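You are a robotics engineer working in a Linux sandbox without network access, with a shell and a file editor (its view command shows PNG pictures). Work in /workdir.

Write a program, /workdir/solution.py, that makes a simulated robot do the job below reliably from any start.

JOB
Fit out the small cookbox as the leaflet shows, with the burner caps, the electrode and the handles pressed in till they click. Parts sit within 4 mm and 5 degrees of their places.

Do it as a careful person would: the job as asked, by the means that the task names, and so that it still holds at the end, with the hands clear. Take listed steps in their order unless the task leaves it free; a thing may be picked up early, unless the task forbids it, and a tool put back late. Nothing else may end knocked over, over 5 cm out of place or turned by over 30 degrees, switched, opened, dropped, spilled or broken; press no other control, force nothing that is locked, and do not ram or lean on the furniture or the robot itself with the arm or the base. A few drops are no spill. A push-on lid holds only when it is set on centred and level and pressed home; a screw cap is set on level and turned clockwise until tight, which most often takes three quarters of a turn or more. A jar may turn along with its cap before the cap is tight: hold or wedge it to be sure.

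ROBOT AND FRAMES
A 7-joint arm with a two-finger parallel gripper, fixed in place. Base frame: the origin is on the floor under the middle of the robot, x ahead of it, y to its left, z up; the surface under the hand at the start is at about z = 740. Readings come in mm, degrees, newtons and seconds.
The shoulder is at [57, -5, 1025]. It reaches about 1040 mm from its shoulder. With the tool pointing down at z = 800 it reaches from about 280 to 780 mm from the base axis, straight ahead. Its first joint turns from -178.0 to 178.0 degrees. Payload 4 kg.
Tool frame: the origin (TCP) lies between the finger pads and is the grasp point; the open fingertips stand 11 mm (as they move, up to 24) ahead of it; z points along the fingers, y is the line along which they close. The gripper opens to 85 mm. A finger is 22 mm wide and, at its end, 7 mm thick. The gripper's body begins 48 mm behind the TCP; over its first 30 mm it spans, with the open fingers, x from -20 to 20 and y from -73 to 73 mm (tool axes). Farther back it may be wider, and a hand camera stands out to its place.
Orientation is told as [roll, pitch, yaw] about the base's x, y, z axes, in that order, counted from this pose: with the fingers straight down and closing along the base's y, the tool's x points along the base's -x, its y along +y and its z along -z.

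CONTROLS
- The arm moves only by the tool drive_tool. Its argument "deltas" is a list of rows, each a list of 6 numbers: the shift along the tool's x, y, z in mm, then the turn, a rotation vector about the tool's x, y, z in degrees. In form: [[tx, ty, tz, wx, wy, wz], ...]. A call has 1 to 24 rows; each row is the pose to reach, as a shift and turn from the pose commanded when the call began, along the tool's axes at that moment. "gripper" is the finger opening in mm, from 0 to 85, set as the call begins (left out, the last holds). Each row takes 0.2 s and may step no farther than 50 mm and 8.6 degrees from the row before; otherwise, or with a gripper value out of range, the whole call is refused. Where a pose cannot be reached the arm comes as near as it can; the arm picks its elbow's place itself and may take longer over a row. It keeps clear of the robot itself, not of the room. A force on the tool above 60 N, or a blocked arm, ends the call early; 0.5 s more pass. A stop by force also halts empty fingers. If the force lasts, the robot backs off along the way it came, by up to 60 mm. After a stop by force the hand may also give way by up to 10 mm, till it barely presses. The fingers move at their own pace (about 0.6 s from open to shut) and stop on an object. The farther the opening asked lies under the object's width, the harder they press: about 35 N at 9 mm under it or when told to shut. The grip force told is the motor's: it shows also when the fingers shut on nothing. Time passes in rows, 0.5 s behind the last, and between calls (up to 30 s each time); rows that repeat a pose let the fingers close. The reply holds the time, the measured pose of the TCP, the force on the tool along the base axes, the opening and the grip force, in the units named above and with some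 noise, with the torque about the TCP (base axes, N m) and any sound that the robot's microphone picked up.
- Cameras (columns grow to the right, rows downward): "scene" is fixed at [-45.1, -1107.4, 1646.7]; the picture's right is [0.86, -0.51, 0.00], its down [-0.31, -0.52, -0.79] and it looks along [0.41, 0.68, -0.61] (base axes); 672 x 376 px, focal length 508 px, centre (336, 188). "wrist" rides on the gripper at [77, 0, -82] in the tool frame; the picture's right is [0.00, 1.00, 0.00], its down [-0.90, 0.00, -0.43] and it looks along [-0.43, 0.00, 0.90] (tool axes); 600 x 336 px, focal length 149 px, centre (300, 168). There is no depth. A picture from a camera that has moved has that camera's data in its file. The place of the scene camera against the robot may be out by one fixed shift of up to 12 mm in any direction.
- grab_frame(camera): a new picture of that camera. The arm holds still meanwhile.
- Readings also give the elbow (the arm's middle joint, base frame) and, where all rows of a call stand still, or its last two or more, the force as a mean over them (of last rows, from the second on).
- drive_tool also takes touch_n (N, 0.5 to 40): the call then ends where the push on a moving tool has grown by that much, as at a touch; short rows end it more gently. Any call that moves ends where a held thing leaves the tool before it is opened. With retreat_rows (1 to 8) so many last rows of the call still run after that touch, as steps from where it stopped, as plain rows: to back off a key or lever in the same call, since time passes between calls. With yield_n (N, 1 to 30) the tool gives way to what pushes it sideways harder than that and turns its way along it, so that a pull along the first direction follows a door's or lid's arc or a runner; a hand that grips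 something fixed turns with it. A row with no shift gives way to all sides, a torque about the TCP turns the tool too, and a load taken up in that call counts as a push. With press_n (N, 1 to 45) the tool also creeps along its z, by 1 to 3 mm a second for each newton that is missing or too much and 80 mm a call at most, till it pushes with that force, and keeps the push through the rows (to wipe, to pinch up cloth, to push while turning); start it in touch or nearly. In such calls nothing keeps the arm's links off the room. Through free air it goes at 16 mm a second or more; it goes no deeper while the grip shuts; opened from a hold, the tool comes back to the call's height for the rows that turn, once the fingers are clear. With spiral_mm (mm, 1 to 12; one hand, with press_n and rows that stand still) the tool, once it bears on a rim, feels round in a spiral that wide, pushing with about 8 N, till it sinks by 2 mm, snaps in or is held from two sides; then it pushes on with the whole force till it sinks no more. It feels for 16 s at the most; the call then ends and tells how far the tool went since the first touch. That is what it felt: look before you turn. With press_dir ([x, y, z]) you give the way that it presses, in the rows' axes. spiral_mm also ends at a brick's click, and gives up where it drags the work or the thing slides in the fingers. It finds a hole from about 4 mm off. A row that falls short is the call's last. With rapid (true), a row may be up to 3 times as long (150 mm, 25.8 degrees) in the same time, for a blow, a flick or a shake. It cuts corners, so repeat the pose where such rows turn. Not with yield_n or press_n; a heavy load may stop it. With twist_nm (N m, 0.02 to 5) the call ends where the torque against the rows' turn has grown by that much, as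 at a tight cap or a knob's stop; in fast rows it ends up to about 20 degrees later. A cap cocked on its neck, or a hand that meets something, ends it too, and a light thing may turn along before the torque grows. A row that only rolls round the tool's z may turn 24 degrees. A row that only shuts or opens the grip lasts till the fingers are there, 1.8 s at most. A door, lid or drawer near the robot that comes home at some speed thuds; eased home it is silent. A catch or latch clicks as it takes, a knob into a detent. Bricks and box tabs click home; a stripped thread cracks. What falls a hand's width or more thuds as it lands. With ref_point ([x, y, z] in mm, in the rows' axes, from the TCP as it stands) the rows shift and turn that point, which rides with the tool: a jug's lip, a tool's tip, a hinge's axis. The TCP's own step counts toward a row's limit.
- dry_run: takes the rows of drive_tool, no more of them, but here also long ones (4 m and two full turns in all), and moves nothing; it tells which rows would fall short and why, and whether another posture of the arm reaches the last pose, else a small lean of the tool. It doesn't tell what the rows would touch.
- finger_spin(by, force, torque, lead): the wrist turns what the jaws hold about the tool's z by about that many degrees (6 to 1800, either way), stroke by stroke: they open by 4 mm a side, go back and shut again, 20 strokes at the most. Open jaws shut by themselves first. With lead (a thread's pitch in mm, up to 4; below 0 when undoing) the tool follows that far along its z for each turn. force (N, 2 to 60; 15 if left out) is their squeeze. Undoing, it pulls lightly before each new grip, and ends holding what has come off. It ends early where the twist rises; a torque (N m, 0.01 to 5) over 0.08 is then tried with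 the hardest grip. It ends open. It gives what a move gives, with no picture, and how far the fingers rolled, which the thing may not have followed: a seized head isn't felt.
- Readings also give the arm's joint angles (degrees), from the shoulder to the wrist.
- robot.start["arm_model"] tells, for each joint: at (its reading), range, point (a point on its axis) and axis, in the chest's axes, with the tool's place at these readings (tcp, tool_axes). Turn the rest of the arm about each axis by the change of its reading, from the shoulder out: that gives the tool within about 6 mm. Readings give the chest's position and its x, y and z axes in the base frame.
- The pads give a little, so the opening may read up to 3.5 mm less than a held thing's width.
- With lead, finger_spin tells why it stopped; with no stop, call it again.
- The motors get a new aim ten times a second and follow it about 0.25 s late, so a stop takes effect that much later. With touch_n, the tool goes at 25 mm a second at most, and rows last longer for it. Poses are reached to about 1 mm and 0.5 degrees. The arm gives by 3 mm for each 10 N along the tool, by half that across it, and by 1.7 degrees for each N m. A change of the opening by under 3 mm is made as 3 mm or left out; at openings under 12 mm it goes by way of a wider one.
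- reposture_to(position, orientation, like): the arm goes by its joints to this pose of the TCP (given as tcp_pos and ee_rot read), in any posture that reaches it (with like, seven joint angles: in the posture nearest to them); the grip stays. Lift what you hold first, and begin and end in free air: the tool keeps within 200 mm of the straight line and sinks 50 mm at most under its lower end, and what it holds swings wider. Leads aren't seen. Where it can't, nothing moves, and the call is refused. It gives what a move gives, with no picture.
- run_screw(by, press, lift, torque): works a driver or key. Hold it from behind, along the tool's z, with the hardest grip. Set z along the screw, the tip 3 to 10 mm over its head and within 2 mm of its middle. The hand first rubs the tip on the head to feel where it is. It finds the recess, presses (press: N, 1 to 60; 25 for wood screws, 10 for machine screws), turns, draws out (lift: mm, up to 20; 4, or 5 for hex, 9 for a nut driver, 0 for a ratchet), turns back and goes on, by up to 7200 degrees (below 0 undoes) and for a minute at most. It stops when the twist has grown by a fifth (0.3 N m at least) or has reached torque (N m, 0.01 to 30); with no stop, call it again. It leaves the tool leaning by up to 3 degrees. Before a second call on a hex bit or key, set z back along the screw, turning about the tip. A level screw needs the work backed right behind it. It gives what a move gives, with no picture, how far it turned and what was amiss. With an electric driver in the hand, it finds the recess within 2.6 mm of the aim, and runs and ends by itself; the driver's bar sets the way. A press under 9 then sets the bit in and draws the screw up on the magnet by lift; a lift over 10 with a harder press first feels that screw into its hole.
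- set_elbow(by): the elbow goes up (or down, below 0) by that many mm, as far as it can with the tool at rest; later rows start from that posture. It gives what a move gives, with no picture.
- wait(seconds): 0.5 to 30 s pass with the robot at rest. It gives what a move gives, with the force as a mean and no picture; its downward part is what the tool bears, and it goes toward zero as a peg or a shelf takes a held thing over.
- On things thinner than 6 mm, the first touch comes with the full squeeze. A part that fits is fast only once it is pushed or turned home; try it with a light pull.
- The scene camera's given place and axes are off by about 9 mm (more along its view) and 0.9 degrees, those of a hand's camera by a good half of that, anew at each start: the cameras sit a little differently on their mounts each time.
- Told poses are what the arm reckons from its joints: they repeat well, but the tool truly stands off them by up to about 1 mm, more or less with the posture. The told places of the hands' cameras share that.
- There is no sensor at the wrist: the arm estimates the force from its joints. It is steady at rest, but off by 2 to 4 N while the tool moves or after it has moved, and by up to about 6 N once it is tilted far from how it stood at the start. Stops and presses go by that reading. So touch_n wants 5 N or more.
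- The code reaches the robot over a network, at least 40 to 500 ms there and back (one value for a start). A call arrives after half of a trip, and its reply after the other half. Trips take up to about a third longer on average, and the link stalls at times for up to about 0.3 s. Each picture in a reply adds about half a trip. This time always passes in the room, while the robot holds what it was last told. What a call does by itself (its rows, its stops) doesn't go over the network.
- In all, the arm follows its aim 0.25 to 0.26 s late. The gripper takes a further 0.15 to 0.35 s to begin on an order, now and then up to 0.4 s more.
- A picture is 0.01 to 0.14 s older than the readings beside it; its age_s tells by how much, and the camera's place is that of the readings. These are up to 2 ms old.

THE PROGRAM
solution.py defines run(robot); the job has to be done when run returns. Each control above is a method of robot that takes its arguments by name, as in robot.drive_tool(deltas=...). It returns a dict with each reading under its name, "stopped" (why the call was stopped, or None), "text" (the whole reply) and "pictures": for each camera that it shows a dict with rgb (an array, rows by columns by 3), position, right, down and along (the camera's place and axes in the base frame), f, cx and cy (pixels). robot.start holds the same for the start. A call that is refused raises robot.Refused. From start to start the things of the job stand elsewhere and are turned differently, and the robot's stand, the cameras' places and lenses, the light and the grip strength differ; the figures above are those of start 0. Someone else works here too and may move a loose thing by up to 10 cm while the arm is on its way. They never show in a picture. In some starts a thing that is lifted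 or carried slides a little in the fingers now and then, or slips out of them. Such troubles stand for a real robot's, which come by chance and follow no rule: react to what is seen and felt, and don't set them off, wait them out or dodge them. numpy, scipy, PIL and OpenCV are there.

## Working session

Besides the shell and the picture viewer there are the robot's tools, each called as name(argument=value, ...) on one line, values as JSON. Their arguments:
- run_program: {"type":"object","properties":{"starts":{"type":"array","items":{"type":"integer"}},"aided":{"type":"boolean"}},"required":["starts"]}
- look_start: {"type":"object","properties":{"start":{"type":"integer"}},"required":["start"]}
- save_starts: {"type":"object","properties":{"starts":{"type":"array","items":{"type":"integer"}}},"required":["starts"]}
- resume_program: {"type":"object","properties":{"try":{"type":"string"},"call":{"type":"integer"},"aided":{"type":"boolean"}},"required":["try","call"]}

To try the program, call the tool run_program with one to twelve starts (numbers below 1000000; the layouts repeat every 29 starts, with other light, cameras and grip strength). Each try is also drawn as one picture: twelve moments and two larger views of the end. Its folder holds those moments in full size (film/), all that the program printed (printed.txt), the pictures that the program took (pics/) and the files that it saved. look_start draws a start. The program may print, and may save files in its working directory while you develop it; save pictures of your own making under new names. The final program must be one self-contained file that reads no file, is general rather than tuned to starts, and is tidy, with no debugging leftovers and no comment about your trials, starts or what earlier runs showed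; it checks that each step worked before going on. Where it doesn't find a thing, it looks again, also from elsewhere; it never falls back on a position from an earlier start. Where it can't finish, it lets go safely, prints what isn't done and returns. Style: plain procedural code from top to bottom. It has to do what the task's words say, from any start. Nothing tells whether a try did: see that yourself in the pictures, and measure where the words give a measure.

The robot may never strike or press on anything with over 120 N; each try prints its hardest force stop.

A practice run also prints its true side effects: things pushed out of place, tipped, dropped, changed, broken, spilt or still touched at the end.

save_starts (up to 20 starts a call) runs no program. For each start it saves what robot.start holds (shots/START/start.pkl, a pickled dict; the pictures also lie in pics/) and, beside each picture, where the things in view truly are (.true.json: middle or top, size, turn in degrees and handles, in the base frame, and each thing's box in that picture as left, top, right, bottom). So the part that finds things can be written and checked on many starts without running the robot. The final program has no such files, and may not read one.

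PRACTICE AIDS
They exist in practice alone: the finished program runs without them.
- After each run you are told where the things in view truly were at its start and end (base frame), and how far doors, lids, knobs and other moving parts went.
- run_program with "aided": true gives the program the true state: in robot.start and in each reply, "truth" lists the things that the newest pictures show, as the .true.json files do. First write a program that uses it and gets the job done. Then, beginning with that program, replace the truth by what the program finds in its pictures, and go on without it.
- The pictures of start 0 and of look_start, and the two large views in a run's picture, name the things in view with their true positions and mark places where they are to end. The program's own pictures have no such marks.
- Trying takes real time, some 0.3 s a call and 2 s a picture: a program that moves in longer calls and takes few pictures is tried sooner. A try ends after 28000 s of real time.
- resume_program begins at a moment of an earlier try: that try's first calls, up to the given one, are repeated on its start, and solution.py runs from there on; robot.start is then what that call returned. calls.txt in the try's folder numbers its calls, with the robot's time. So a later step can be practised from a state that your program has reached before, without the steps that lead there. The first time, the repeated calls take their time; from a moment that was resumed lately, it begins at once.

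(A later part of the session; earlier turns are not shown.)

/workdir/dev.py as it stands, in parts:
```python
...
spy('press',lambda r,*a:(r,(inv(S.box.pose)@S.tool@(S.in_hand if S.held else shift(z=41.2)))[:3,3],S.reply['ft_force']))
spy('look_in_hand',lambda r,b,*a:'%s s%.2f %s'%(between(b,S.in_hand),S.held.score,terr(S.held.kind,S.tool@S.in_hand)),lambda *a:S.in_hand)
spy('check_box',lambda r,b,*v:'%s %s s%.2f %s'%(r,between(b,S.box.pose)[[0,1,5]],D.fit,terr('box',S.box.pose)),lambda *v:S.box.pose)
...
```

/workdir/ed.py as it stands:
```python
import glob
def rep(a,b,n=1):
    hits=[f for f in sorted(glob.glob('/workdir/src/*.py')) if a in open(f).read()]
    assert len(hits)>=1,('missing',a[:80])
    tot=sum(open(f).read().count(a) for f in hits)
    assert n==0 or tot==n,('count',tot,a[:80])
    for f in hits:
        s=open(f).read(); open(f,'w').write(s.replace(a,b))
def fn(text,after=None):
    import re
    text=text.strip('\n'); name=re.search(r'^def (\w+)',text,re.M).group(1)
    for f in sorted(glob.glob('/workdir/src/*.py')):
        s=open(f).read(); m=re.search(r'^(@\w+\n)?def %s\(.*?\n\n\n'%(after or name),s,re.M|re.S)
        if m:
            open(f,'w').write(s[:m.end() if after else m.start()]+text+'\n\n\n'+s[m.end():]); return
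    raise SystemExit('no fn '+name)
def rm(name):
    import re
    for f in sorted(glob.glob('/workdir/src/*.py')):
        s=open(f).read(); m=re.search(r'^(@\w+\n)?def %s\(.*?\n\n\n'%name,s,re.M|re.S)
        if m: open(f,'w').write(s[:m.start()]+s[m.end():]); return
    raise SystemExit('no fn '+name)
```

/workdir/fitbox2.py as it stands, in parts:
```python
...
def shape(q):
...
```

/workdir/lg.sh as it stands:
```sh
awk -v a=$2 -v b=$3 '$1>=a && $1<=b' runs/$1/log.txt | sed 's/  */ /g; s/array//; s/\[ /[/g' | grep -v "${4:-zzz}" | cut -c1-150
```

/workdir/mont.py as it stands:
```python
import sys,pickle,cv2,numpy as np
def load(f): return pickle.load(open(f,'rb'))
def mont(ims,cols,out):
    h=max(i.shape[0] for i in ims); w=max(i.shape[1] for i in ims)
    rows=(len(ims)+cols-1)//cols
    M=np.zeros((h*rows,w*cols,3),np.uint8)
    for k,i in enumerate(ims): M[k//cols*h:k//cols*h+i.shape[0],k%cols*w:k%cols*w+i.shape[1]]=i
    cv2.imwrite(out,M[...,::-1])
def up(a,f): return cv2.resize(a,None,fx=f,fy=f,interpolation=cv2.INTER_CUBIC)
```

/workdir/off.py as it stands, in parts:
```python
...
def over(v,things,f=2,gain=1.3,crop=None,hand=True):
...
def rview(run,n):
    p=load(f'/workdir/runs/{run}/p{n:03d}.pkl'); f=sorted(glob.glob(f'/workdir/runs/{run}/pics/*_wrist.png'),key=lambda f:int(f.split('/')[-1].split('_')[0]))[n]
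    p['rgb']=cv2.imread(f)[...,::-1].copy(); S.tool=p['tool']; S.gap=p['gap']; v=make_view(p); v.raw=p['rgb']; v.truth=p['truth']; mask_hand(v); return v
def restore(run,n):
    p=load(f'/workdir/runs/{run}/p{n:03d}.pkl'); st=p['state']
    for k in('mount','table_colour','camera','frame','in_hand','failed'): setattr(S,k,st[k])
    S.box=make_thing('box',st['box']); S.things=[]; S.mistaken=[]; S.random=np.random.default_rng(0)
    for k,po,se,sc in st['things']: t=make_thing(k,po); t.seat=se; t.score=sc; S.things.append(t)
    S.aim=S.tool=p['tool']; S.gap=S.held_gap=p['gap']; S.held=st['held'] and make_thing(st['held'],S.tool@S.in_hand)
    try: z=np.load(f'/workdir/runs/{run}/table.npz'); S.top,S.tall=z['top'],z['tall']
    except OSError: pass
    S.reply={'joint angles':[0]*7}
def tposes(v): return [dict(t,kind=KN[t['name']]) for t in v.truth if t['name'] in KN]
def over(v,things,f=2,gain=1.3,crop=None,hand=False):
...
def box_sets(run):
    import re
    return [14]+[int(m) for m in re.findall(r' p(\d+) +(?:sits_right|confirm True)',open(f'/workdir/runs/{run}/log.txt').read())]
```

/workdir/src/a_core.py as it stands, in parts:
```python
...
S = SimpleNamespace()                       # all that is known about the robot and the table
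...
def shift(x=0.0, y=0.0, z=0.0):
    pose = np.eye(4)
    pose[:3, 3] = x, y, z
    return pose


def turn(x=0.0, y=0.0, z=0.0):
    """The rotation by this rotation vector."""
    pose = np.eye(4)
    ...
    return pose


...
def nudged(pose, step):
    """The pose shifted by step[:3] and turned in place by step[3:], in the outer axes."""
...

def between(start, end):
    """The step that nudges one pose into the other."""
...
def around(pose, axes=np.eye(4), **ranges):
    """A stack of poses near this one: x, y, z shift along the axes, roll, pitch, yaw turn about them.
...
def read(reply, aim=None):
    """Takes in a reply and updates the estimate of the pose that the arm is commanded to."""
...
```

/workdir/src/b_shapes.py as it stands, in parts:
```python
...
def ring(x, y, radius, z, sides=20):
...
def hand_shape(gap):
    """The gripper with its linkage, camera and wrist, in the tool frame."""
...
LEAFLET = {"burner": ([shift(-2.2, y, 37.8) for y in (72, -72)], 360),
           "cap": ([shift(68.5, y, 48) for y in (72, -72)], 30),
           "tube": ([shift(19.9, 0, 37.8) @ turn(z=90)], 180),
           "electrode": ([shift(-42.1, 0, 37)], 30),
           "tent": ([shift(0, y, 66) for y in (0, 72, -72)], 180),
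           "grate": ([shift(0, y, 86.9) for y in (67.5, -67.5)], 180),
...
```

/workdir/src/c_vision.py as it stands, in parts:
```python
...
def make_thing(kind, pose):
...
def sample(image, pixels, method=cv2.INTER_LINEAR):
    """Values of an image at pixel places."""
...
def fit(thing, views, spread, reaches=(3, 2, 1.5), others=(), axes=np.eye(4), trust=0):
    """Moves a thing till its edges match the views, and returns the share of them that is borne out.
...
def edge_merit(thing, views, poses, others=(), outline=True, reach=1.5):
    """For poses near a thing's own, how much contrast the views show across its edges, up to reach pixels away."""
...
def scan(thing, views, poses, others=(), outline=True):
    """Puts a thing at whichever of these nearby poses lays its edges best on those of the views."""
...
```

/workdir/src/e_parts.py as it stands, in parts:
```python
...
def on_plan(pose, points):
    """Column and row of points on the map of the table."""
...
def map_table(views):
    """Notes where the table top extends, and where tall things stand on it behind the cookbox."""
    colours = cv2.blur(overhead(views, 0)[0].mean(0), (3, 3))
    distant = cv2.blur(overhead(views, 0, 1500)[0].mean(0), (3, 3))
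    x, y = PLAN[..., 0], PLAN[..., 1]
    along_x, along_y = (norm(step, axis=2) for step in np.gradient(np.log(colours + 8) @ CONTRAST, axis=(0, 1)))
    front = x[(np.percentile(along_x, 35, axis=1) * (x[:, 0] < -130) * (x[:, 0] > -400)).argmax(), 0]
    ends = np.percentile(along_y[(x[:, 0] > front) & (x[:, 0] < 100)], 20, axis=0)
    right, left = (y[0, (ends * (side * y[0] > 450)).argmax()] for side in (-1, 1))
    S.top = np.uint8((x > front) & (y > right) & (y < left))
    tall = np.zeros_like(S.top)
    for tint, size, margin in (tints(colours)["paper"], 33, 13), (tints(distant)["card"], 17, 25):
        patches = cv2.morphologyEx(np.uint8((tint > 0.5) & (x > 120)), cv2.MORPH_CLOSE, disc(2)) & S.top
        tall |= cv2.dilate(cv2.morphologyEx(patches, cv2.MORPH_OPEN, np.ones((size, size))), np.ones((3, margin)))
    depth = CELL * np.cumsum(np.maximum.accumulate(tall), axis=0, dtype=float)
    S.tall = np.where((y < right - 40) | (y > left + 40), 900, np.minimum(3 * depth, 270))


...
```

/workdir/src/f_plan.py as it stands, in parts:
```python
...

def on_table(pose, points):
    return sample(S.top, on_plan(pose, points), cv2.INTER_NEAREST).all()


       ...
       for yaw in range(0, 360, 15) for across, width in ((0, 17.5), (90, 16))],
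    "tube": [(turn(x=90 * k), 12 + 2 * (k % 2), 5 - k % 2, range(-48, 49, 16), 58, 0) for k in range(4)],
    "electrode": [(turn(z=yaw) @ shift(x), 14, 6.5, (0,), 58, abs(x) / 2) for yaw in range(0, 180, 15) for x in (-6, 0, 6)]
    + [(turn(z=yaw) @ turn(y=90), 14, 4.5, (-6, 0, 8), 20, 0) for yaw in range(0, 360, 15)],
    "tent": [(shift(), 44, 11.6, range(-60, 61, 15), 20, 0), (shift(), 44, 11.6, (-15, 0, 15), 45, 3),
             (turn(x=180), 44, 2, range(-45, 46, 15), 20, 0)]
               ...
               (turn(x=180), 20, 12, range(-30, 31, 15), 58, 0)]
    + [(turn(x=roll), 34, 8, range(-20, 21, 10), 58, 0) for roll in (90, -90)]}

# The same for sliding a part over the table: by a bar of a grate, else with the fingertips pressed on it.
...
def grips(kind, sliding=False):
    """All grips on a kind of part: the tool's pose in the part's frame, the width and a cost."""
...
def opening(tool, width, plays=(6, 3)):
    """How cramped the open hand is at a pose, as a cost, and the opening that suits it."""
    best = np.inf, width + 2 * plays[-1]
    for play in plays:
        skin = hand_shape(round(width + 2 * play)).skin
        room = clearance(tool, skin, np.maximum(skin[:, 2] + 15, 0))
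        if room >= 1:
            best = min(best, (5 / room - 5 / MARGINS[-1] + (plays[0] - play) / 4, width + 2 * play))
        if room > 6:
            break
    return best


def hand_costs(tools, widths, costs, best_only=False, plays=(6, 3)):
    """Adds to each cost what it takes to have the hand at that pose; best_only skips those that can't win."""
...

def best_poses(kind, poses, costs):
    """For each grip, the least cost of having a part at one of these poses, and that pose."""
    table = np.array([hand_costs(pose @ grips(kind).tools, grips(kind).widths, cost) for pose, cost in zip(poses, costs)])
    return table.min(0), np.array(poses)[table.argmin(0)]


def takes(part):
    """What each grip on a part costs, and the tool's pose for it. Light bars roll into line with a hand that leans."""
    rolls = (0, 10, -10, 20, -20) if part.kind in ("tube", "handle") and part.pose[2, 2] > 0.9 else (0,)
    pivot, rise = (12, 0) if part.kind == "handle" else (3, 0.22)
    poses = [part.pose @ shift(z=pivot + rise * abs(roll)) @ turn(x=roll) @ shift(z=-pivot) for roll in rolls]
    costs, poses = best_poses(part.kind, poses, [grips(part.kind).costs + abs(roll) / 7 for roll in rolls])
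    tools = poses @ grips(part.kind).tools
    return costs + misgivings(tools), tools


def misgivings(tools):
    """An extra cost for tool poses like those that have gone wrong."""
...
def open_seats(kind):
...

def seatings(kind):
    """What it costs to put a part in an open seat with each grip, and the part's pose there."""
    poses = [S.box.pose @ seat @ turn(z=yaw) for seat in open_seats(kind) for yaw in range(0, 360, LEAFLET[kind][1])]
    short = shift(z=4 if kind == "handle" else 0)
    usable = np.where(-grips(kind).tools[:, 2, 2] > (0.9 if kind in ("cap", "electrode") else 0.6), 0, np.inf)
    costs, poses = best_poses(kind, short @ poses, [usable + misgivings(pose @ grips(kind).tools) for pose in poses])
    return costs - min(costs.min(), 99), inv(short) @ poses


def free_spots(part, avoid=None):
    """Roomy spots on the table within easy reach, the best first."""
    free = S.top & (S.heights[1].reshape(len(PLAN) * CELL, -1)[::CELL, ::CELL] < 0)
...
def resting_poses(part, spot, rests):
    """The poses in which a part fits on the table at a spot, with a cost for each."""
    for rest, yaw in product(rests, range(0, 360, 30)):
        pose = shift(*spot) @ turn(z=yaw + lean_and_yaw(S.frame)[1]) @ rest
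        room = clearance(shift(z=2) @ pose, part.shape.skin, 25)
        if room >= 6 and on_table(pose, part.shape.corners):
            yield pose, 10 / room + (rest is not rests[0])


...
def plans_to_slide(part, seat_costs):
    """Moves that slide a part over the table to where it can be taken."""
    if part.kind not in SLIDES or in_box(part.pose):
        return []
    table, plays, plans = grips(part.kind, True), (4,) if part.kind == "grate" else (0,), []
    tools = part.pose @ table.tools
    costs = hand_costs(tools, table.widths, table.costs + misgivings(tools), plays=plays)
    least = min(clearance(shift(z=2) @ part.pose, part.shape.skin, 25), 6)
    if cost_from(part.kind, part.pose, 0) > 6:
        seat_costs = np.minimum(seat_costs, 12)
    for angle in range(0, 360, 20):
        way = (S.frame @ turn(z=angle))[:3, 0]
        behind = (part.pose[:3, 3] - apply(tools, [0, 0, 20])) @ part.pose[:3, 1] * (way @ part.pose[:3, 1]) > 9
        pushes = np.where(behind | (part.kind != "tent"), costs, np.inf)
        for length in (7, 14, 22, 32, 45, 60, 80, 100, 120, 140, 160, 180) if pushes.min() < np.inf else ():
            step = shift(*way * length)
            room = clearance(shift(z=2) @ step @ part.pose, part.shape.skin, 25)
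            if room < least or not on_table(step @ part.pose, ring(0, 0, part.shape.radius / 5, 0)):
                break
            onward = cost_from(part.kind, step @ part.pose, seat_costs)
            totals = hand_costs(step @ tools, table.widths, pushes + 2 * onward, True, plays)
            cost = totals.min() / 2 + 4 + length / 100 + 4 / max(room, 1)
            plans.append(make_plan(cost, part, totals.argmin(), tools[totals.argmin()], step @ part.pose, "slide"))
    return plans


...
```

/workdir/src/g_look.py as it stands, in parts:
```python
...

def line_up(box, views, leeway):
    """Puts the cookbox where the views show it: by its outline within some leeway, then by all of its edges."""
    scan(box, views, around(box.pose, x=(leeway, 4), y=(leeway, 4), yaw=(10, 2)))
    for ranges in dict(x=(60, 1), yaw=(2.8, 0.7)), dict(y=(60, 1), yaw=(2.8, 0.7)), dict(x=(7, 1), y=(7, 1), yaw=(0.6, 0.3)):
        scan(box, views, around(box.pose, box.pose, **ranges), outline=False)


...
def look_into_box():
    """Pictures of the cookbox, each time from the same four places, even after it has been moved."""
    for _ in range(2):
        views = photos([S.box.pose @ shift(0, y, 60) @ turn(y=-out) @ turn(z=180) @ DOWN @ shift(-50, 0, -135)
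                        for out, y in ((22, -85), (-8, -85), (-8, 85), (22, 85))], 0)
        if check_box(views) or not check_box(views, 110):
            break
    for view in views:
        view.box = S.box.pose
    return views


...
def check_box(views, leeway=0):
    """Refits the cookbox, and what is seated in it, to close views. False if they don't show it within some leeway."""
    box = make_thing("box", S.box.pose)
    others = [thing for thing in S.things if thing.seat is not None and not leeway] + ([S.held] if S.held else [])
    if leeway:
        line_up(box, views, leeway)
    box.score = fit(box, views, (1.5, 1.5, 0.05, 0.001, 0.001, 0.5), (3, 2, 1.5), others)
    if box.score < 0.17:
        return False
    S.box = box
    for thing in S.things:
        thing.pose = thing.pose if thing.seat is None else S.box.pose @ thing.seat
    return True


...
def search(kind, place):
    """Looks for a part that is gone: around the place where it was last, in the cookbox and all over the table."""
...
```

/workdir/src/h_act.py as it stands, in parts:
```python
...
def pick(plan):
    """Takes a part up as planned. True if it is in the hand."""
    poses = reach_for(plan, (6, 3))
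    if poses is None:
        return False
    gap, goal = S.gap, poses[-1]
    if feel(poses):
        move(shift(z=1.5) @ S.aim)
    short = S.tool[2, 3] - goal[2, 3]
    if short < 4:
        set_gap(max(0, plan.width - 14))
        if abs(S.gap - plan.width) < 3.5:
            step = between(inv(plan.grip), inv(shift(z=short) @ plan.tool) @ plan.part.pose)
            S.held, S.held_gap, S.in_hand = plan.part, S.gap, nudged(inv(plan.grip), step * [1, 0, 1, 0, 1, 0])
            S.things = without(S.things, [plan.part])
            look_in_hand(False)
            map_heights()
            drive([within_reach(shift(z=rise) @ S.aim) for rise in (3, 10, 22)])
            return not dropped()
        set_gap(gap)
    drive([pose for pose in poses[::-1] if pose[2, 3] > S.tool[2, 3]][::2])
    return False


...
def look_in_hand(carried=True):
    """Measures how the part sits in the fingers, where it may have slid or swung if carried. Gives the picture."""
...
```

View /workdir/v/a.png

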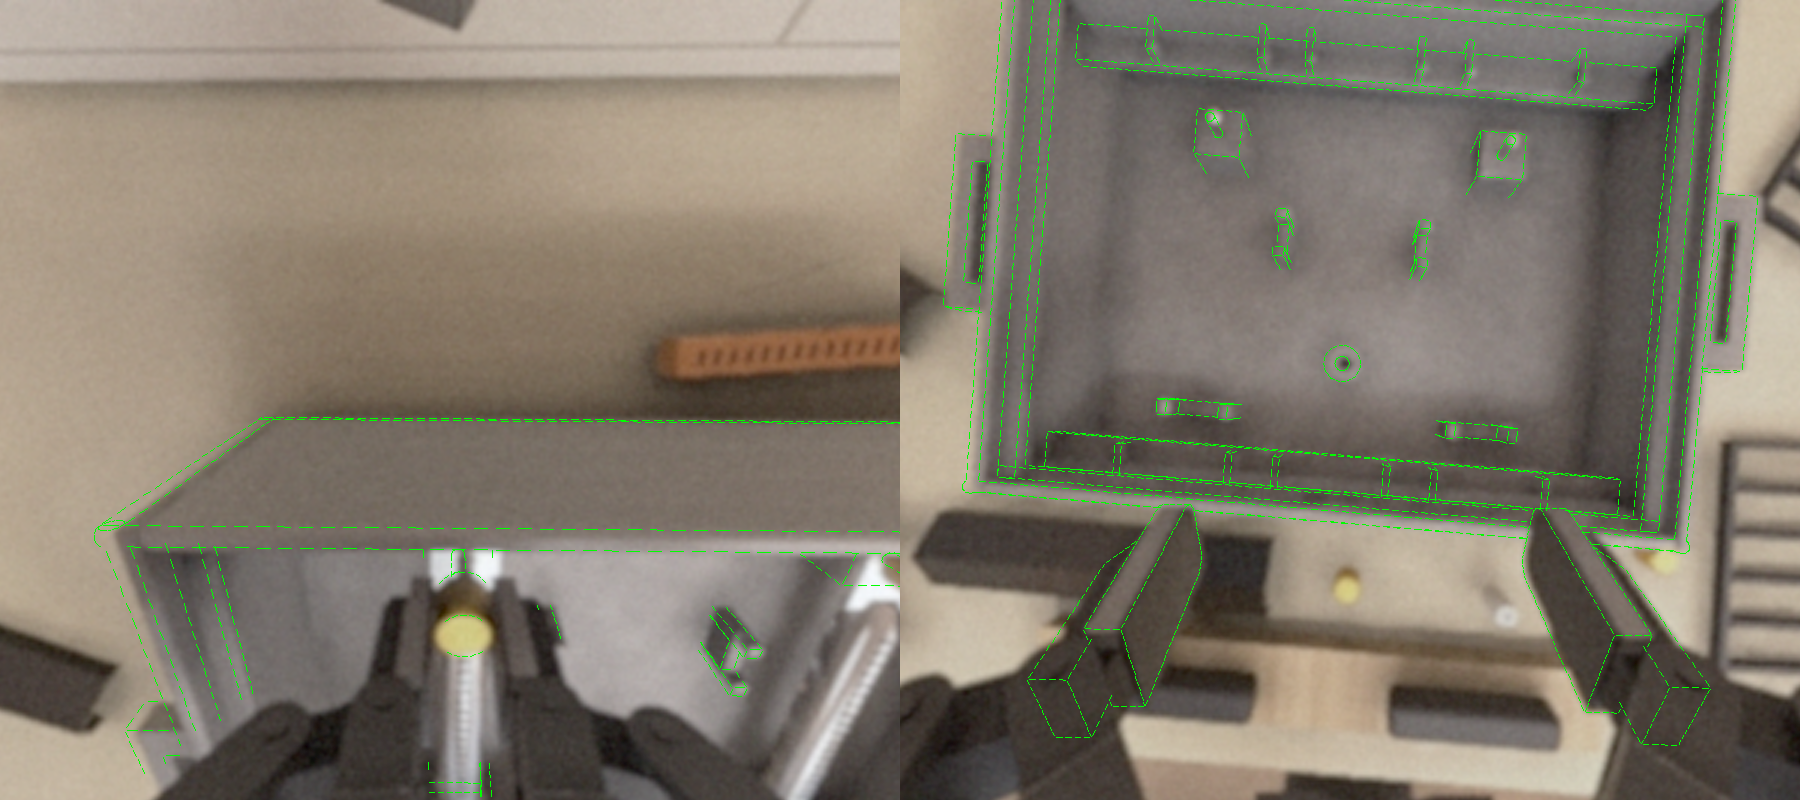

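```bash
cd /workdir && cat > t9.py <<'E'
from off import *
import os,re,off
R=[]
for run in [r for r in sorted(os.listdir('runs')) if r[:3] in sys.argv[1].split(',') and r not in('017_start45','015_start5','016_start11')]:
    L=open(f'runs/{run}/log.txt').read().split('\n')
    for a,b in zip(L,L[1:]):
        if 'look_in_hand' in a and 'check_box' in b:
            n=int(a.split()[2][1:]); restore(run,n); v=rview(run,n); T=tposes(v)
            tb=[t for t in T if t['kind']=='box']; tp=[t for t in T if t['kind']==S.held.kind]
            if not tb or not tp: continue
            off.photo=lambda:v
            look_in_hand(); part=S.held
            tp=min(tp,key=lambda t:norm(t['centre']-part.pose[:3,3])); F=S.frame[:3,:3].T
            pe=F@(tp['centre']-part.pose[:3,3]); B=S.box.pose
            others=[t for t in S.things if t.seat is not None]+[S.held]; E=[]
            for var in range(4):
                box=make_thing('box',B)
                if var in(1,3): scan(box,[v],around(B,B,x=(3,.5),y=(3,.5)),others,False)
                if var==2:
                    P=around(B,B,x=(3,.5),y=(3,.5)); m=edge_merit(box,[v],P,others,False,2.5); box.pose=P[m.argmax()]
                s=fit(box,[v],(1.5,1.5,.05 if var<3 else 1,.001,.001,.5),(3,2,1.5),others)
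                E.append(np.r_[(F@(tb[0]['centre']-box.pose[:3,3]))[:2]-pe[:2],s])
            R.append((run,n,part.kind,pe,np.array(E)))
pickle.dump(R,open('v/r9_%s.pkl'%sys.argv[1],'wb'))
E
(python t9.py 015,016 & python t9.py 017; wait); cat > t.py <<'E'
from off import *
R=load('v/r9_015,016.pkl')+load('v/r9_017.pkl')
for k in LEAFLET:
    E=np.array([r[4] for r in R if r[2]==k and norm(r[3])<10]); d=norm(E[:,:,:2],axis=2)
    print(k,len(E),'rms',np.sqrt((d**2).mean(0)),'>2:',(d>2).sum(0),'score',E[:,:,2].mean(0))
for r in R:
    d=norm(r[4][:,:2],axis=1)
    if d.max()-d.min()>1: print(r[0],r[1],r[2],r[3],d,r[4][:,2])
E
python t.py
```

```text
burner 57 rms [1.93 1.94 1.94 1.92] >2: [10 10 10 10] score [0.5  0.5  0.5  0.51]
cap 44 rms [1.08 1.04 1.05 0.85] >2: [2 2 2 0] score [0.57 0.57 0.57 0.59]
tube 35 rms [1.38 1.36 1.38 1.38] >2: [4 4 4 4] score [0.36 0.36 0.36 0.37]
electrode 21 rms [0.6  0.6  0.6  0.62] >2: [0 0 0 0] score [0.53 0.53 0.53 0.54]
tent 63 rms [0.66 0.67 0.68 0.65] >2: [0 0 0 0] score [0.58 0.58 0.58 0.59]
grate 57 rms [2.73 2.74 2.74 2.71] >2: [12 12 12 12] score [0.54 0.54 0.54 0.56]
handle 61 rms [2.56 2.55 2.51 2.52] >2: [10 10 10 12] score [0.55 0.56 0.56 0.57]
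015_start0 134 grate [ 0.78 -0.03  0.61] [0.21 1.54 0.16 0.52] [0.47 0.43 0.48 0.5 ]
017_start51 60 cap [-0.2  -1.44 -0.16] [2.12 2.12 2.12 0.86] [0.45 0.45 0.45 0.46]
017_start51 61 cap [-0.54 -0.88  0.27] [2.77 2.44 2.57 1.52] [0.43 0.43 0.43 0.46]
```

```bash
cd /workdir && cat > t.py <<'E'
from off import *
R=load('v/r9_015,016.pkl')+load('v/r9_017.pkl')
for r in R:
    d=norm(r[4][:,:2],axis=1)
    if d[3]>2 and norm(r[3])<10: print(r[0],r[1],r[2],r[3].round(1),r[4][3].round(1))
E
python t.py
```

```text
015_start2 151 handle [0.4 1.3 1. ] [-1.1 -1.8  0.6]
015_start3 167 grate [-2.6  0.5  0.2] [2.8 0.1 0.6]
015_start3 168 grate [-4.   0.6 -0.1] [ 4.3 -0.1  0.6]
015_start3 169 grate [-4.2  0.7  0.5] [ 4.5 -0.5  0.6]
015_start3 176 grate [-7.1  0.5 -0.3] [ 7.1 -0.   0.6]
015_start3 177 grate [-9.1  0.7  0.3] [ 9.2 -0.   0.6]
015_start3 185 grate [-5.9  0.4 -0.6] [ 6.5 -0.1  0.6]
015_start3 186 grate [-5.8 -0.2 -0.2] [6.1 0.4 0.5]
015_start3 187 grate [-5.4  0.7  0.4] [ 6.  -0.4  0.5]
015_start3 194 grate [-5.4  0.4 -0.8] [5.8 0.2 0.7]
015_start3 195 grate [-4.9  0.5  0.6] [ 5.1 -0.4  0.6]
015_start3 196 grate [-5.   0.6  1.1] [ 5.6 -0.2  0.6]
015_start4 139 grate [-3.   0.6  0.9] [ 3.5 -0.5  0.4]
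016_start13 43 burner [-0.1 -4.5 -4.2] [-0.5  4.9  0.6]
016_start13 44 burner [ 0.3 -5.3 -5.1] [-1.1  5.6  0.6]
016_start13 45 burner [ 0.  -5.6 -5.3] [-0.8  5.6  0.6]
016_start13 46 burner [-0.7 -5.8 -5.4] [0.  5.8 0.6]
016_start13 47 burner [-0.5 -5.2 -5.1] [-0.4  5.4  0.6]
016_start13 60 burner [-0.3  2.7  1.5] [-0.4 -2.6  0.6]
016_start13 61 burner [-0.6  2.8  0.9] [-0.3 -2.4  0.6]
016_start13 72 burner [-1.8  2.8  2.3] [ 0.9 -2.3  0.5]
016_start13 73 burner [-2.   3.4  3.3] [ 1.1 -3.   0.5]
016_start13 74 burner [-2.6  2.5  4. ] [ 1.9 -2.1  0.5]
016_start13 337 handle [-0.4  5.1  5. ] [-0.  -4.7  0.7]
016_start13 347 handle [-0.9  6.1  2.3] [ 0.3 -5.7  0.6]
016_start13 357 handle [-3.8  6.1  2.2] [ 3.1 -5.9  0.5]
016_start13 358 handle [-4.   7.   2.2] [ 3.5 -6.5  0.5]
016_start13 359 handle [-3.8  6.8  1.3] [ 3.5 -6.5  0.5]
016_start13 360 handle [-3.9  6.8  2.1] [ 3.4 -6.4  0.5]
016_start13 361 handle [-4.3  6.7  1.7] [ 4.2 -6.3  0.5]
017_start49 167 handle [ 0.3 -1.5  0.2] [0.1 2.2 0.6]
017_start49 168 handle [ 0.7 -1.4  0.2] [-0.3  2.1  0.6]
017_start49 169 handle [ 0.8 -1.7  0.6] [-0.5  2.4  0.6]
017_start51 183 handle [0.8 0.2 1.8] [-0.2 -2.2  0.3]
017_start52 74 tube [-2.1 -3.4 -2.7] [1.3 3.  0.4]
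017_start52 75 tube [-1.3 -3.4 -3.1] [0.6 3.3 0.4]
017_start52 76 tube [-0.7 -3.6 -1.3] [0.3 3.1 0.4]
017_start52 77 tube [-0.7 -4.3 -0.6] [-0.   4.   0.4]
```

```bash
cd /workdir; bash lg.sh 017_start49 930 1490 "note_if\|update_th\|reach_for" | cut -c1-125 | awk 'NR<16 || !/check_box|look_in_hand/'; cat > t.py <<'E'
from off import *
run='017_start49'; I=[]
for n in (167,169):
    restore(run,n+1); v=rview(run,n); S.held.pose=v.tool@S.in_hand
    I+=[over(v,[S.box,S.held],2.5,1.7)[:700,350:1150]]
mont(I,2,'v/a.png')
E
python t.py
```

```text
 937 c469 p164 study handle [-146.5 -39.8 17. ] yaw77 tilt0 s1.74 TRUE[0.8 0.9 0.4] y0.1 t0 views 3 
 937 c469 p164 >> seat handle cost 6.5 lean 14,10 grip [-33.4 0. 32.6] to [-0.2 155. 83.1] yaw-180 tilt0
 948 c475 p166 look_in_hand [-1. 0.1 0.1 0. 0.1 -0. ] s0.64 TRUE[-2.1 0.8 0.1] y1.2 t1 
 951 c476 p166 pick (True, 21.3) 
 958 c479 p167 look_in_hand [-0. 0. -0.2 0. -0.1 -0. ] s0.37 TRUE[0.3 -1.5 0.2] y1.1 t9 
 958 c479 p167 check_box True [0.1 -0.2 0.1] s0.59 TRUE[0.3 0.6] y-0.1 t0 
 965 c483 p167 feel (True, 'left 7.8', ([0.2, 155.3, 94.7])) 
 970 c487 p168 look_in_hand [-0. 0. -0.3 0. -0. -0. ] s0.39 TRUE[0.7 -1.4 0.2] y1.1 t8 
 970 c487 p168 check_box True [0. 0. -0.] s0.61 TRUE[0.3 0.5] y-0.1 t0 
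 978 c491 p168 feel (True, 'left 8.3', ([-1.5, 155.2, 95.2])) 
 982 c495 p169 look_in_hand [0.1 0.1 0.2 0. -0.2 -0. ] s0.40 TRUE[0.8 -1.7 0.6] y0.5 t8 
 982 c495 p169 check_box True [0. 0. 0.] s0.61 TRUE[0.3 0.5] y-0.1 t0 
 990 c499 p169 feel (True, 'left 8.2', ([1.4, 155.1, 95.2])) 
 994 c503 p170 look_in_hand [-0. 0. -0.2 0. -0. -0. ] s0.63 TRUE[0.4 -1.1 -0.5] y0.5 t7 
 994 c503 p170 check_box True [-0. -0. -0.] s0.61 TRUE[0.3 0.5] y-0.1 t0 
1002 c507 p170 feel (True, 'left 8.0', ([0.1, 156.5, 95.2])) 
1015 c515 p171 feel (True, 'left 8.6', ([0.2, 153.8, 95.7])) 
1016 c516 p171 seat False 
1016 c517 p171 ! stopped in row 12: the held thing left the tool F [1.9, 0.6, 1.1] gap 5.9 ([597.5, 268.6, 807.3], [0.1, -9.6
1020 c517 p171 travel ('FAILED', '[-20.6 277.4 66.1] yaw30 tilt170', '[-21.3 277.8 67.7] yaw30 tilt170') 
1020 c517 p171 lay False 
1020 c517 p171 put_aside False 
1034 c525 p174 study handle [-49.3 258.9 17. ] yaw31 tilt0 s1.79 TRUE[0.4 0.3 0.4] y0.2 t0 views 3 
1034 c525 p174 search handle missing False 
1042 c531 p177 study handle [-49.3 258.6 17. ] yaw31 tilt0 s1.79 TRUE[0.5 0.5 0.4] y0.3 t0 views 3 
1042 c531 p177 >> seat handle cost 1.2 lean 0,0 grip [-15. 0. 31.] to [-0.4 154.7 83. ] yaw0 tilt0
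1054 c538 p179 pick (True, 19.9) 
1054 c539 p179 ! heard: thud / stopped in row 9: the held thing left the tool F [0.6, 1.8, 0.1] gap 5.9 ([598.2, 156.0, 899.0
1056 c539 p179 travel ('FAILED', '[-15.3 154.7 136.8] yaw0 tilt180', '[-20.6 165.2 159.4] yaw3 tilt180') 
1056 c539 p179 seat False 
1070 c549 p183 hunt handle [-164.6 -31.8 26.2] yaw104 tilt31 s0.02 TRUE[165. -123. 57.2] y-13.5 t0 [18s]
1119 c569 p193 survey 10 
1119 c569 p193 search handle missing False [21s]
1130 c575 p196 study handle [-144.1 219.7 10.1] yaw-14 tilt90 s1.23 TRUE[0.3 0.4 0.3] y25.5 t90 views 3 
1130 c575 p196 >> lay handle cost 75.2 lean 32,58 grip [0. 17.7 0. ] to [-52. 260. 45.] yaw-159 tilt90
1146 c582 p198 pick (True, 33.9) 
1158 c588 p199 feel (True, 'left -0.0', ([-51.7, 260.9, 44.9])) 
1162 c590 p199 lay True 
1172 c596 p202 study handle [-52.4 260.1 45. ] yaw6 tilt90 s1.22 TRUE[0.6 1. 0.4] y23.8 t90 views 3 
1172 c596 p202 >> lay handle cost 19.7 lean 32,32 grip [26. -13.7 -0. ] to [-48. 320. 45.] yaw-159 tilt90
1192 c604 p204 pick (True, 33.9) 
1202 c610 p205 feel (True, 'left -0.2', ([-47.7, 320.5, 44.8])) 
1206 c612 p205 lay True 
1215 c618 p208 study handle [-48. 320.3 45. ] yaw165 tilt90 s1.33 TRUE[0.1 0.8 0.4] y-15.1 t90 views 3 
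1215 c618 p208 >> seat handle cost 9.3 lean 58,32 grip [-4.5 -0. 33.2] to [-0.2 154.9 83.1] yaw-180 tilt0
1232 c625 p210 pick (True, 19.9) 
1232 c626 p210 ! heard: thud / stopped in row 18: the held thing left the tool F [0.4, 1.1, -0.3] gap 5.9 ([574.7, 255.5, 907
1236 c626 p210 travel ('FAILED', '[4. 154.8 139. ] yaw-180 tilt148', '[-44.1 264.7 167.7] yaw58 tilt134') 
1236 c626 p210 seat False 
1251 c634 p213 search handle missing False 
1262 c640 p216 study handle [59.8 219.3 10.1] yaw49 tilt90 s1.25 TRUE[0.3 0.9 0.3] y-27.5 t90 views 3 
1262 c640 p216 >> lay handle cost 83.5 lean 0,0 grip [10. 15.4 0. ] to [-50. 260. 10.] yaw30 tilt90
1276 c647 p218 pick (True, 33.9) 
1287 c653 p219 feel (True, 'left 0.5', ([-49.2, 260.7, 10.4])) 
1290 c655 p219 lay True 
1302 c661 p222 study handle [-50.5 259.5 10.2] yaw30 tilt90 s1.33 TRUE[0.7 0.7 0.2] y-0.0 t90 views 3 
1302 c661 p222 >> lay handle cost 70.8 lean 32,58 grip [-10. 17.7 0. ] to [-52. 260. 45.] yaw-159 tilt90
1318 c668 p224 pick (True, 33.9) 
1334 c675 p225 feel (True, 'left -0.5', ([-51.4, 260.4, 44.5])) 
1338 c677 p225 lay True 
1349 c683 p228 study handle [-52.6 259.8 45. ] yaw35 tilt90 s1.21 TRUE[0.7 0.4 0.4] y-4.5 t90 views 3 
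1349 c683 p228 >> lay handle cost 19.9 lean 32,32 grip [16. 13.7 0. ] to [-50. 260. 45.] yaw-159 tilt90
1365 c690 p230 pick (True, 33.9) 
1376 c696 p231 feel (True, 'left -0.8', ([-49.4, 260.4, 44.2])) 
1380 c698 p231 lay True 
1390 c704 p234 study handle [-49.8 260.2 45. ] yaw63 tilt90 s1.30 TRUE[1. -0.1 0.4] y-2.7 t90 views 3 
1390 c704 p234 >> lay handle cost 10.0 lean 45,45 grip [14. -0. 31.7] to [-50. 260. 17.] yaw90 tilt0
1405 c711 p236 pick (True, 19.9) 
1421 c718 p237 feel (True, 'left 0.1', ([-49.4, 260.6, 17. ])) 
1424 c720 p237 lay True 
1435 c726 p240 study handle [-50.1 260.2 17. ] yaw90 tilt0 s1.87 TRUE[0.2 1. 0.4] y0.1 t0 views 3 
1435 c726 p240 >> seat handle cost 1.3 lean 0,0 grip [-15. 0. 31.] to [-0.2 154.9 83.1] yaw0 tilt0
1448 c733 p242 pick (True, 19.9) 
1460 c739 p243 feel (False, 'left 0.3', ([-0.2, 155.1, 87.3])) 
1468 c743 p243 feel (True, 'left -3.1', '') 
1468 c744 p243 ! heard: snap F [-7.8, -2.8, 29.8] gap 0.0 
1472 c745 p243 press (True, ([-0.1, 155.4, 82.6]), [-3.5, -2.1, 17.6]) 
1484 c754 p247 confirm True handle s1.00 TRUE[0.4 0.1 0.2] y0.0 t0 
1484 c754 p247 seat True 
1487 c755 p247 END cpu 206
```

View /workdir/v/a.png

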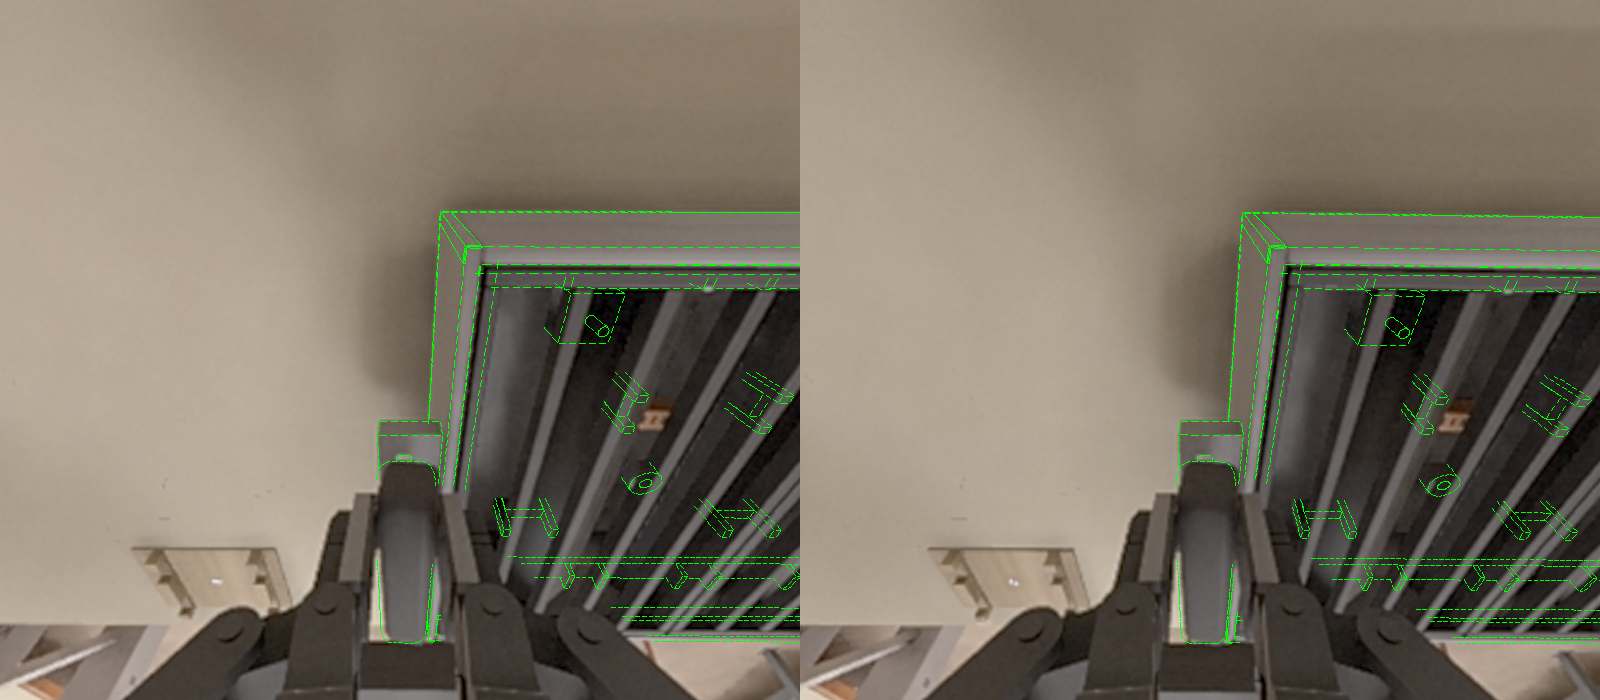

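```bash
cd /workdir && cat > t.py <<'E'
from off import *
import os,re
G={}
for run in [r for r in sorted(os.listdir('runs')) if r[:3] in ('015','016','017')]:
    L=open(f'runs/{run}/log.txt').read().split('\n'); k=None
    for i,l in enumerate(L):
        m=re.search(r'>> (\w+) (\w+) .*lean (\d+),(\d+)',l)
        if m: k=m; j=i
        if 'pick (True' in l and k.group(2) in('tube','handle') and k.group(1)=='seat':
            n=int(l.split()[2][1:]); p=load(f'runs/{run}/p{n:03d}.pkl'); roll=np.degrees(np.arcsin(p['tool'][2,1])); gap=p['gap']
            t=[re.search(r' t(\d+)',x) for x in (L[i-1],L[i+1])]; t=[x and x.group(1) for x in t]
            if abs(roll)>4: print(run,k.group(2),'roll %.0f gap %.1f'%(roll,gap),t,load(f'runs/{run}/p{n+1:03d}.pkl')['gap'])
            else: G.setdefault(k.group(2),[]).append(gap)
for k in G: print(k,sorted(G[k]))
E
python t.py
```

```text
015_start2 handle roll 10 gap 21.3 ['1', '9'] 21.3
015_start5 tube roll -20 gap 13.2 ['5', '13'] 12.9
016_start11 handle roll 30 gap 20.0 ['29', '1'] 20.0
016_start13 handle roll -11 gap 22.5 ['98', '86'] 22.5
016_start13 handle roll 14 gap 21.9 ['78', '92'] 21.9
016_start13 handle roll 9 gap 22.5 ['87', '95'] 22.5
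017_start46 tube roll -10 gap 12.4 ['5', '4'] 12.4
017_start49 handle roll -10 gap 21.3 ['1', '9'] 21.3
017_start50 tube roll -20 gap 12.8 ['10', '7'] 12.4
017_start51 handle roll 6 gap 20.7 ['1', '5'] 20.7
017_start52 tube roll 20 gap 12.7 ['6', '11'] 12.7
tube [11.9, 11.9, 11.9, 12.0, 12.0, 12.0, 12.0, 12.0, 12.0, 12.0, 12.0, 12.0, 12.0, 12.0, 12.0, 12.0, 12.0, 12.0, 12.0, 12.0, 12.0, 12.0, 12.1, 12.1, 12.1]
handle [19.9, 19.9, 19.9, 19.9, 19.9, 19.9, 19.9, 19.9, 19.9, 19.9, 19.9, 19.9, 19.9, 19.9, 20.0, 20.0, 20.0, 20.0, 20.0, 20.0, 20.0, 20.0, 20.0, 20.0, 20.0, 20.0, 20.0, 20.0, 20.0, 20.0, 20.0, 20.0, 20.0, 20.0, 20.0, 20.0, 20.1, 20.1, 20.1, 20.1, 20.1, 20.2, 20.2, 20.4, 20.4]
```

```bash
cd /workdir && python - <<'E'
from ed import *
rep('''    "tube": [(turn(x=90 * k), 12 + 2 * (k % 2), 5 - k % 2, range(-48, 49, 16), 58, 0) for k in range(4)],
''','''    "tube": [(turn(x=90 * k), 12 + 2 * (k % 2), 5 - k % 2, range(-48, 49, 16), 58, 0) for k in range(4)]
    + [(turn(x=90 * k) @ shift(z=3) @ turn(x=roll), 13 + 2 * (k % 2), 8 - abs(roll) / 4.5 - k % 2, (-32, 0, 32), 32, abs(roll) / 7)
       for k in range(4) for roll in (10, -10, 20, -20)],
''')
rep('''    + [(turn(x=roll), 34, 8, range(-20, 21, 10), 58, 0) for roll in (90, -90)]}
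''','''    + [(shift(z=12) @ turn(x=roll), 20 + abs(roll) / 8, 5.3, range(-30, 31, 15), 32, abs(roll) / 6) for roll in (10, -10, 20, -20)]
    + [(turn(x=roll), 34, 8, range(-20, 21, 10), 58, 0) for roll in (90, -90)]
    + [(shift(z=5.5) @ turn(x=roll), 22.5, 7, (-38, 38), 0, 2) for roll in (90, -90)]}
''')
fn('''
def takes(part):
    """What each grip on a part costs, and the tool's pose for it."""
    table = grips(part.kind)
    tools = part.pose @ table.tools
    return hand_costs(tools, table.widths, table.costs + misgivings(tools)), tools
''')
rm('best_poses')
fn('''
def seatings(kind):
    """What it costs to put a part in an open seat with each grip, and the part's pose there."""
    table, short = grips(kind), shift(z=4 if kind == "handle" else 0)
    usable = -table.tools[:, 2, 2] > (0.9 if kind in ("cap", "electrode") else 0.6)
    usable &= (abs(table.tools[:, 2, 1]) < 0.1) | (kind != "tube")      # the tube rolls in a slanting grip
    poses = np.array([S.box.pose @ seat @ turn(z=yaw) for seat in open_seats(kind) for yaw in range(0, 360, LEAFLET[kind][1])])
    costs = np.array([hand_costs(short @ tools, table.widths, np.where(usable, misgivings(tools), np.inf))
                      for tools in poses[:, None] @ table.tools])
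    return costs.min(0) - min(costs.min(), 99), poses[costs.argmin(0)]
''')
fn('''
@cache
def closing_skin(width, play):
    """Points on the hand when it is open by some play a side, and on its fingertips once they have closed."""
    closed = hand_shape(width).skin
    return np.r_[hand_shape(width + 2 * play).skin, closed[closed[:, 2] > 0]]
''',after='grips')
rep('''        skin = hand_shape(round(width + 2 * play)).skin
''','''        skin = closing_skin(round(width), play)
''')
rep('''            step = between(inv(plan.grip), inv(shift(z=short) @ plan.tool) @ plan.part.pose)
            S.held, S.held_gap, S.in_hand = plan.part, S.gap, nudged(inv(plan.grip), step * [1, 0, 1, 0, 1, 0])
''','''            S.held, S.held_gap, S.in_hand = plan.part, S.gap, shift(*-short * goal[2, :3] * [1, 0, 1]) @ inv(plan.grip)
''')
fn('''
def inland(pose, points):
    """How far inside the table's edge these points all lie."""
    return sample(S.inland, on_plan(pose, points)).min()
''',after='on_table')
rm('on_table')
rep('''    S.top = np.uint8((x > front) & (y > right) & (y < left))
''','''    S.inland = np.float32(np.min([x - front, y - right, left - y], axis=0))
    S.top = np.uint8(S.inland > 0)
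''')
rep("on_table(pose, part.shape.corners)","inland(pose, part.shape.corners) > 25")
rep('''            if room < least or not on_table(step @ part.pose, ring(0, 0, part.shape.radius / 5, 0)):
''','''            if room < least or inland(step @ part.pose, [0, 0, 0]) < min(inland(part.pose, [0, 0, 0]) - 0.5, 25):
''')
rep('''    box.score = fit(box, views, (1.5, 1.5, 0.05, 0.001, 0.001, 0.5), (3, 2, 1.5), others)
''','''    box.score = fit(box, views, (1.5, 1.5, 0.7, 0.001, 0.001, 0.5), (3, 2, 1.5), others)
''')
rep('''        line_up(box, views, leeway)
''','''        line_up(box, views, leeway)
    scan(box, views, around(box.pose, box.pose, x=(2, 1), y=(2, 1)), others, outline=False)
''')
E
sed -i "s/S.top,S.tall=z\['top'\],z\['tall'\]/S.top,S.tall=z['top'],z['tall']; S.inland=2*cv2.distanceTransform(S.top,cv2.DIST_L2,5)/" off.py; cat pl.sh det.sh; ls t?.py; cat t5.py t6.py | head -90
```

```text
export OMP_NUM_THREADS=1 OPENBLAS_NUM_THREADS=1; python t6.py 0 1 2 3 4 5 6 7 8 9 10 11 > /tmp/a.txt 2>&1 & python t6.py 13 14 15 17 19 20 22 23 24 25 26 27 > /tmp/b.txt 2>&1; wait; cat /tmp/a.txt /tmp/b.txt
export OMP_NUM_THREADS=1 OPENBLAS_NUM_THREADS=1; python t2.py /tmp/a.pkl 0 1 2 3 4 5 6 7 8 9 10 11 > /tmp/a.txt & python t2.py /tmp/b.pkl 13 14 15 17 19 20 22 23 24 25 26 27 > /tmp/b.txt; wait; cat /tmp/a.txt /tmp/b.txt
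t1.py
t2.py
t3.py
t4.py
t5.py
t6.py
t7.py
t8.py
t9.py
from off import *
# mean ortho pictures in the box frame at several heights, over all starts
ims=[]; acc={}
for s in RUNS:
    if s in(4,5): continue
    V,T=ready(s)
    for name,z,(x0,x1,y0,y1),k,vs in (('a',0,(-300,-110,-190,420),3,V[9:]),('b',18,(-300,-110,-190,420),3,V[9:])):
        X,Y=np.meshgrid(np.arange(x1,x0,-1/k),np.arange(y1,y0,-1/k),indexing='ij'); W=apply(S.box.pose,np.stack([X,Y,X*0+z+(5 if z==0 else 0)],-1))
        for v in vs:
            u=project(v,W); d=unit((v.told@S.mount)[:3,3]-W); w=sample(v.clear,u,cv2.INTER_NEAREST)*d[...,2]**8
            a=acc.setdefault(name,[0,0]); a[0]=a[0]+sample(v.raw.astype(np.float32),u)*w[...,None]; a[1]=a[1]+w[...,None]
for n,(a,w) in acc.items():
    im=np.clip(a/(w+1e-9)*1.3,0,255).astype(np.uint8)
    for y in range(-180,420,20): cv2.line(im,((420-y)*3,0),((420-y)*3,12),(255,0,0)); cv2.putText(im,str(y),((420-y)*3-14,26),0,.4,(255,0,0))
    for x in range(-280,-120,20): cv2.line(im,(0,(-110-x)*3),(12,(-110-x)*3),(255,0,0)); cv2.putText(im,str(x),(14,(-110-x)*3+4),0,.4,(255,0,0))
    ims.append(im)
mont(ims,1,'v/a.png')
from off import *
R={**load('det_a.pkl'),**load('det_b.pkl')}; CAL=load('cal.pkl')
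for s in ([int(a) for a in sys.argv[1:]] or R):
    T,S.top,S.tall=R[s]; S.frame=CAL[s][2]; S.box=make_thing('box',S.frame); S.things=[make_thing(k,p) for k,p in T]; S.failed=[]; S.held=None
    for t in S.things:
        if t.kind in('tent','tube','grate') : t.pose=shift(*t.pose[:2,3],S.frame[2,3])@turn(z=np.degrees(np.arctan2(t.pose[1,0],t.pose[0,0])))@KINDS[t.kind].rests[0]
        lo=apply(t.pose,t.shape.corners)[:,2].min()-S.frame[2,3]
        if lo<2.5: t.pose=shift(z=-lo)@t.pose
    out=[]; t0=time.time()
    for kind in LEAFLET:
        o=[]
        for i in range(7):
            if not loose(kind): break
            p=next_move(kind)
            if p is None: o.append('NONE'); break
            lean=lambda t:np.degrees(np.arccos(np.clip(-t[2,2],-1,1)))
            o.append(('' if p.purpose=='seat' else p.purpose+('' if p.part.kind==kind else p.part.kind)+'%d:'%norm(between(p.part.pose,p.goal)[:2]))+'%.1f'%p.cost+('(%.0f,%.0f)'%(lean(p.tool),lean(p.goal@p.grip)) if max(lean(p.tool),lean(p.goal@p.grip))>8 else ''))
            p.part.pose=p.goal
            if p.purpose=='seat': p.part.seat=inv(S.frame)@p.goal
        out.append(kind[:2]+' '+' '.join(o))
    print(s,'|'.join(out),'%.0fs'%(time.time()-t0),flush=True)
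```

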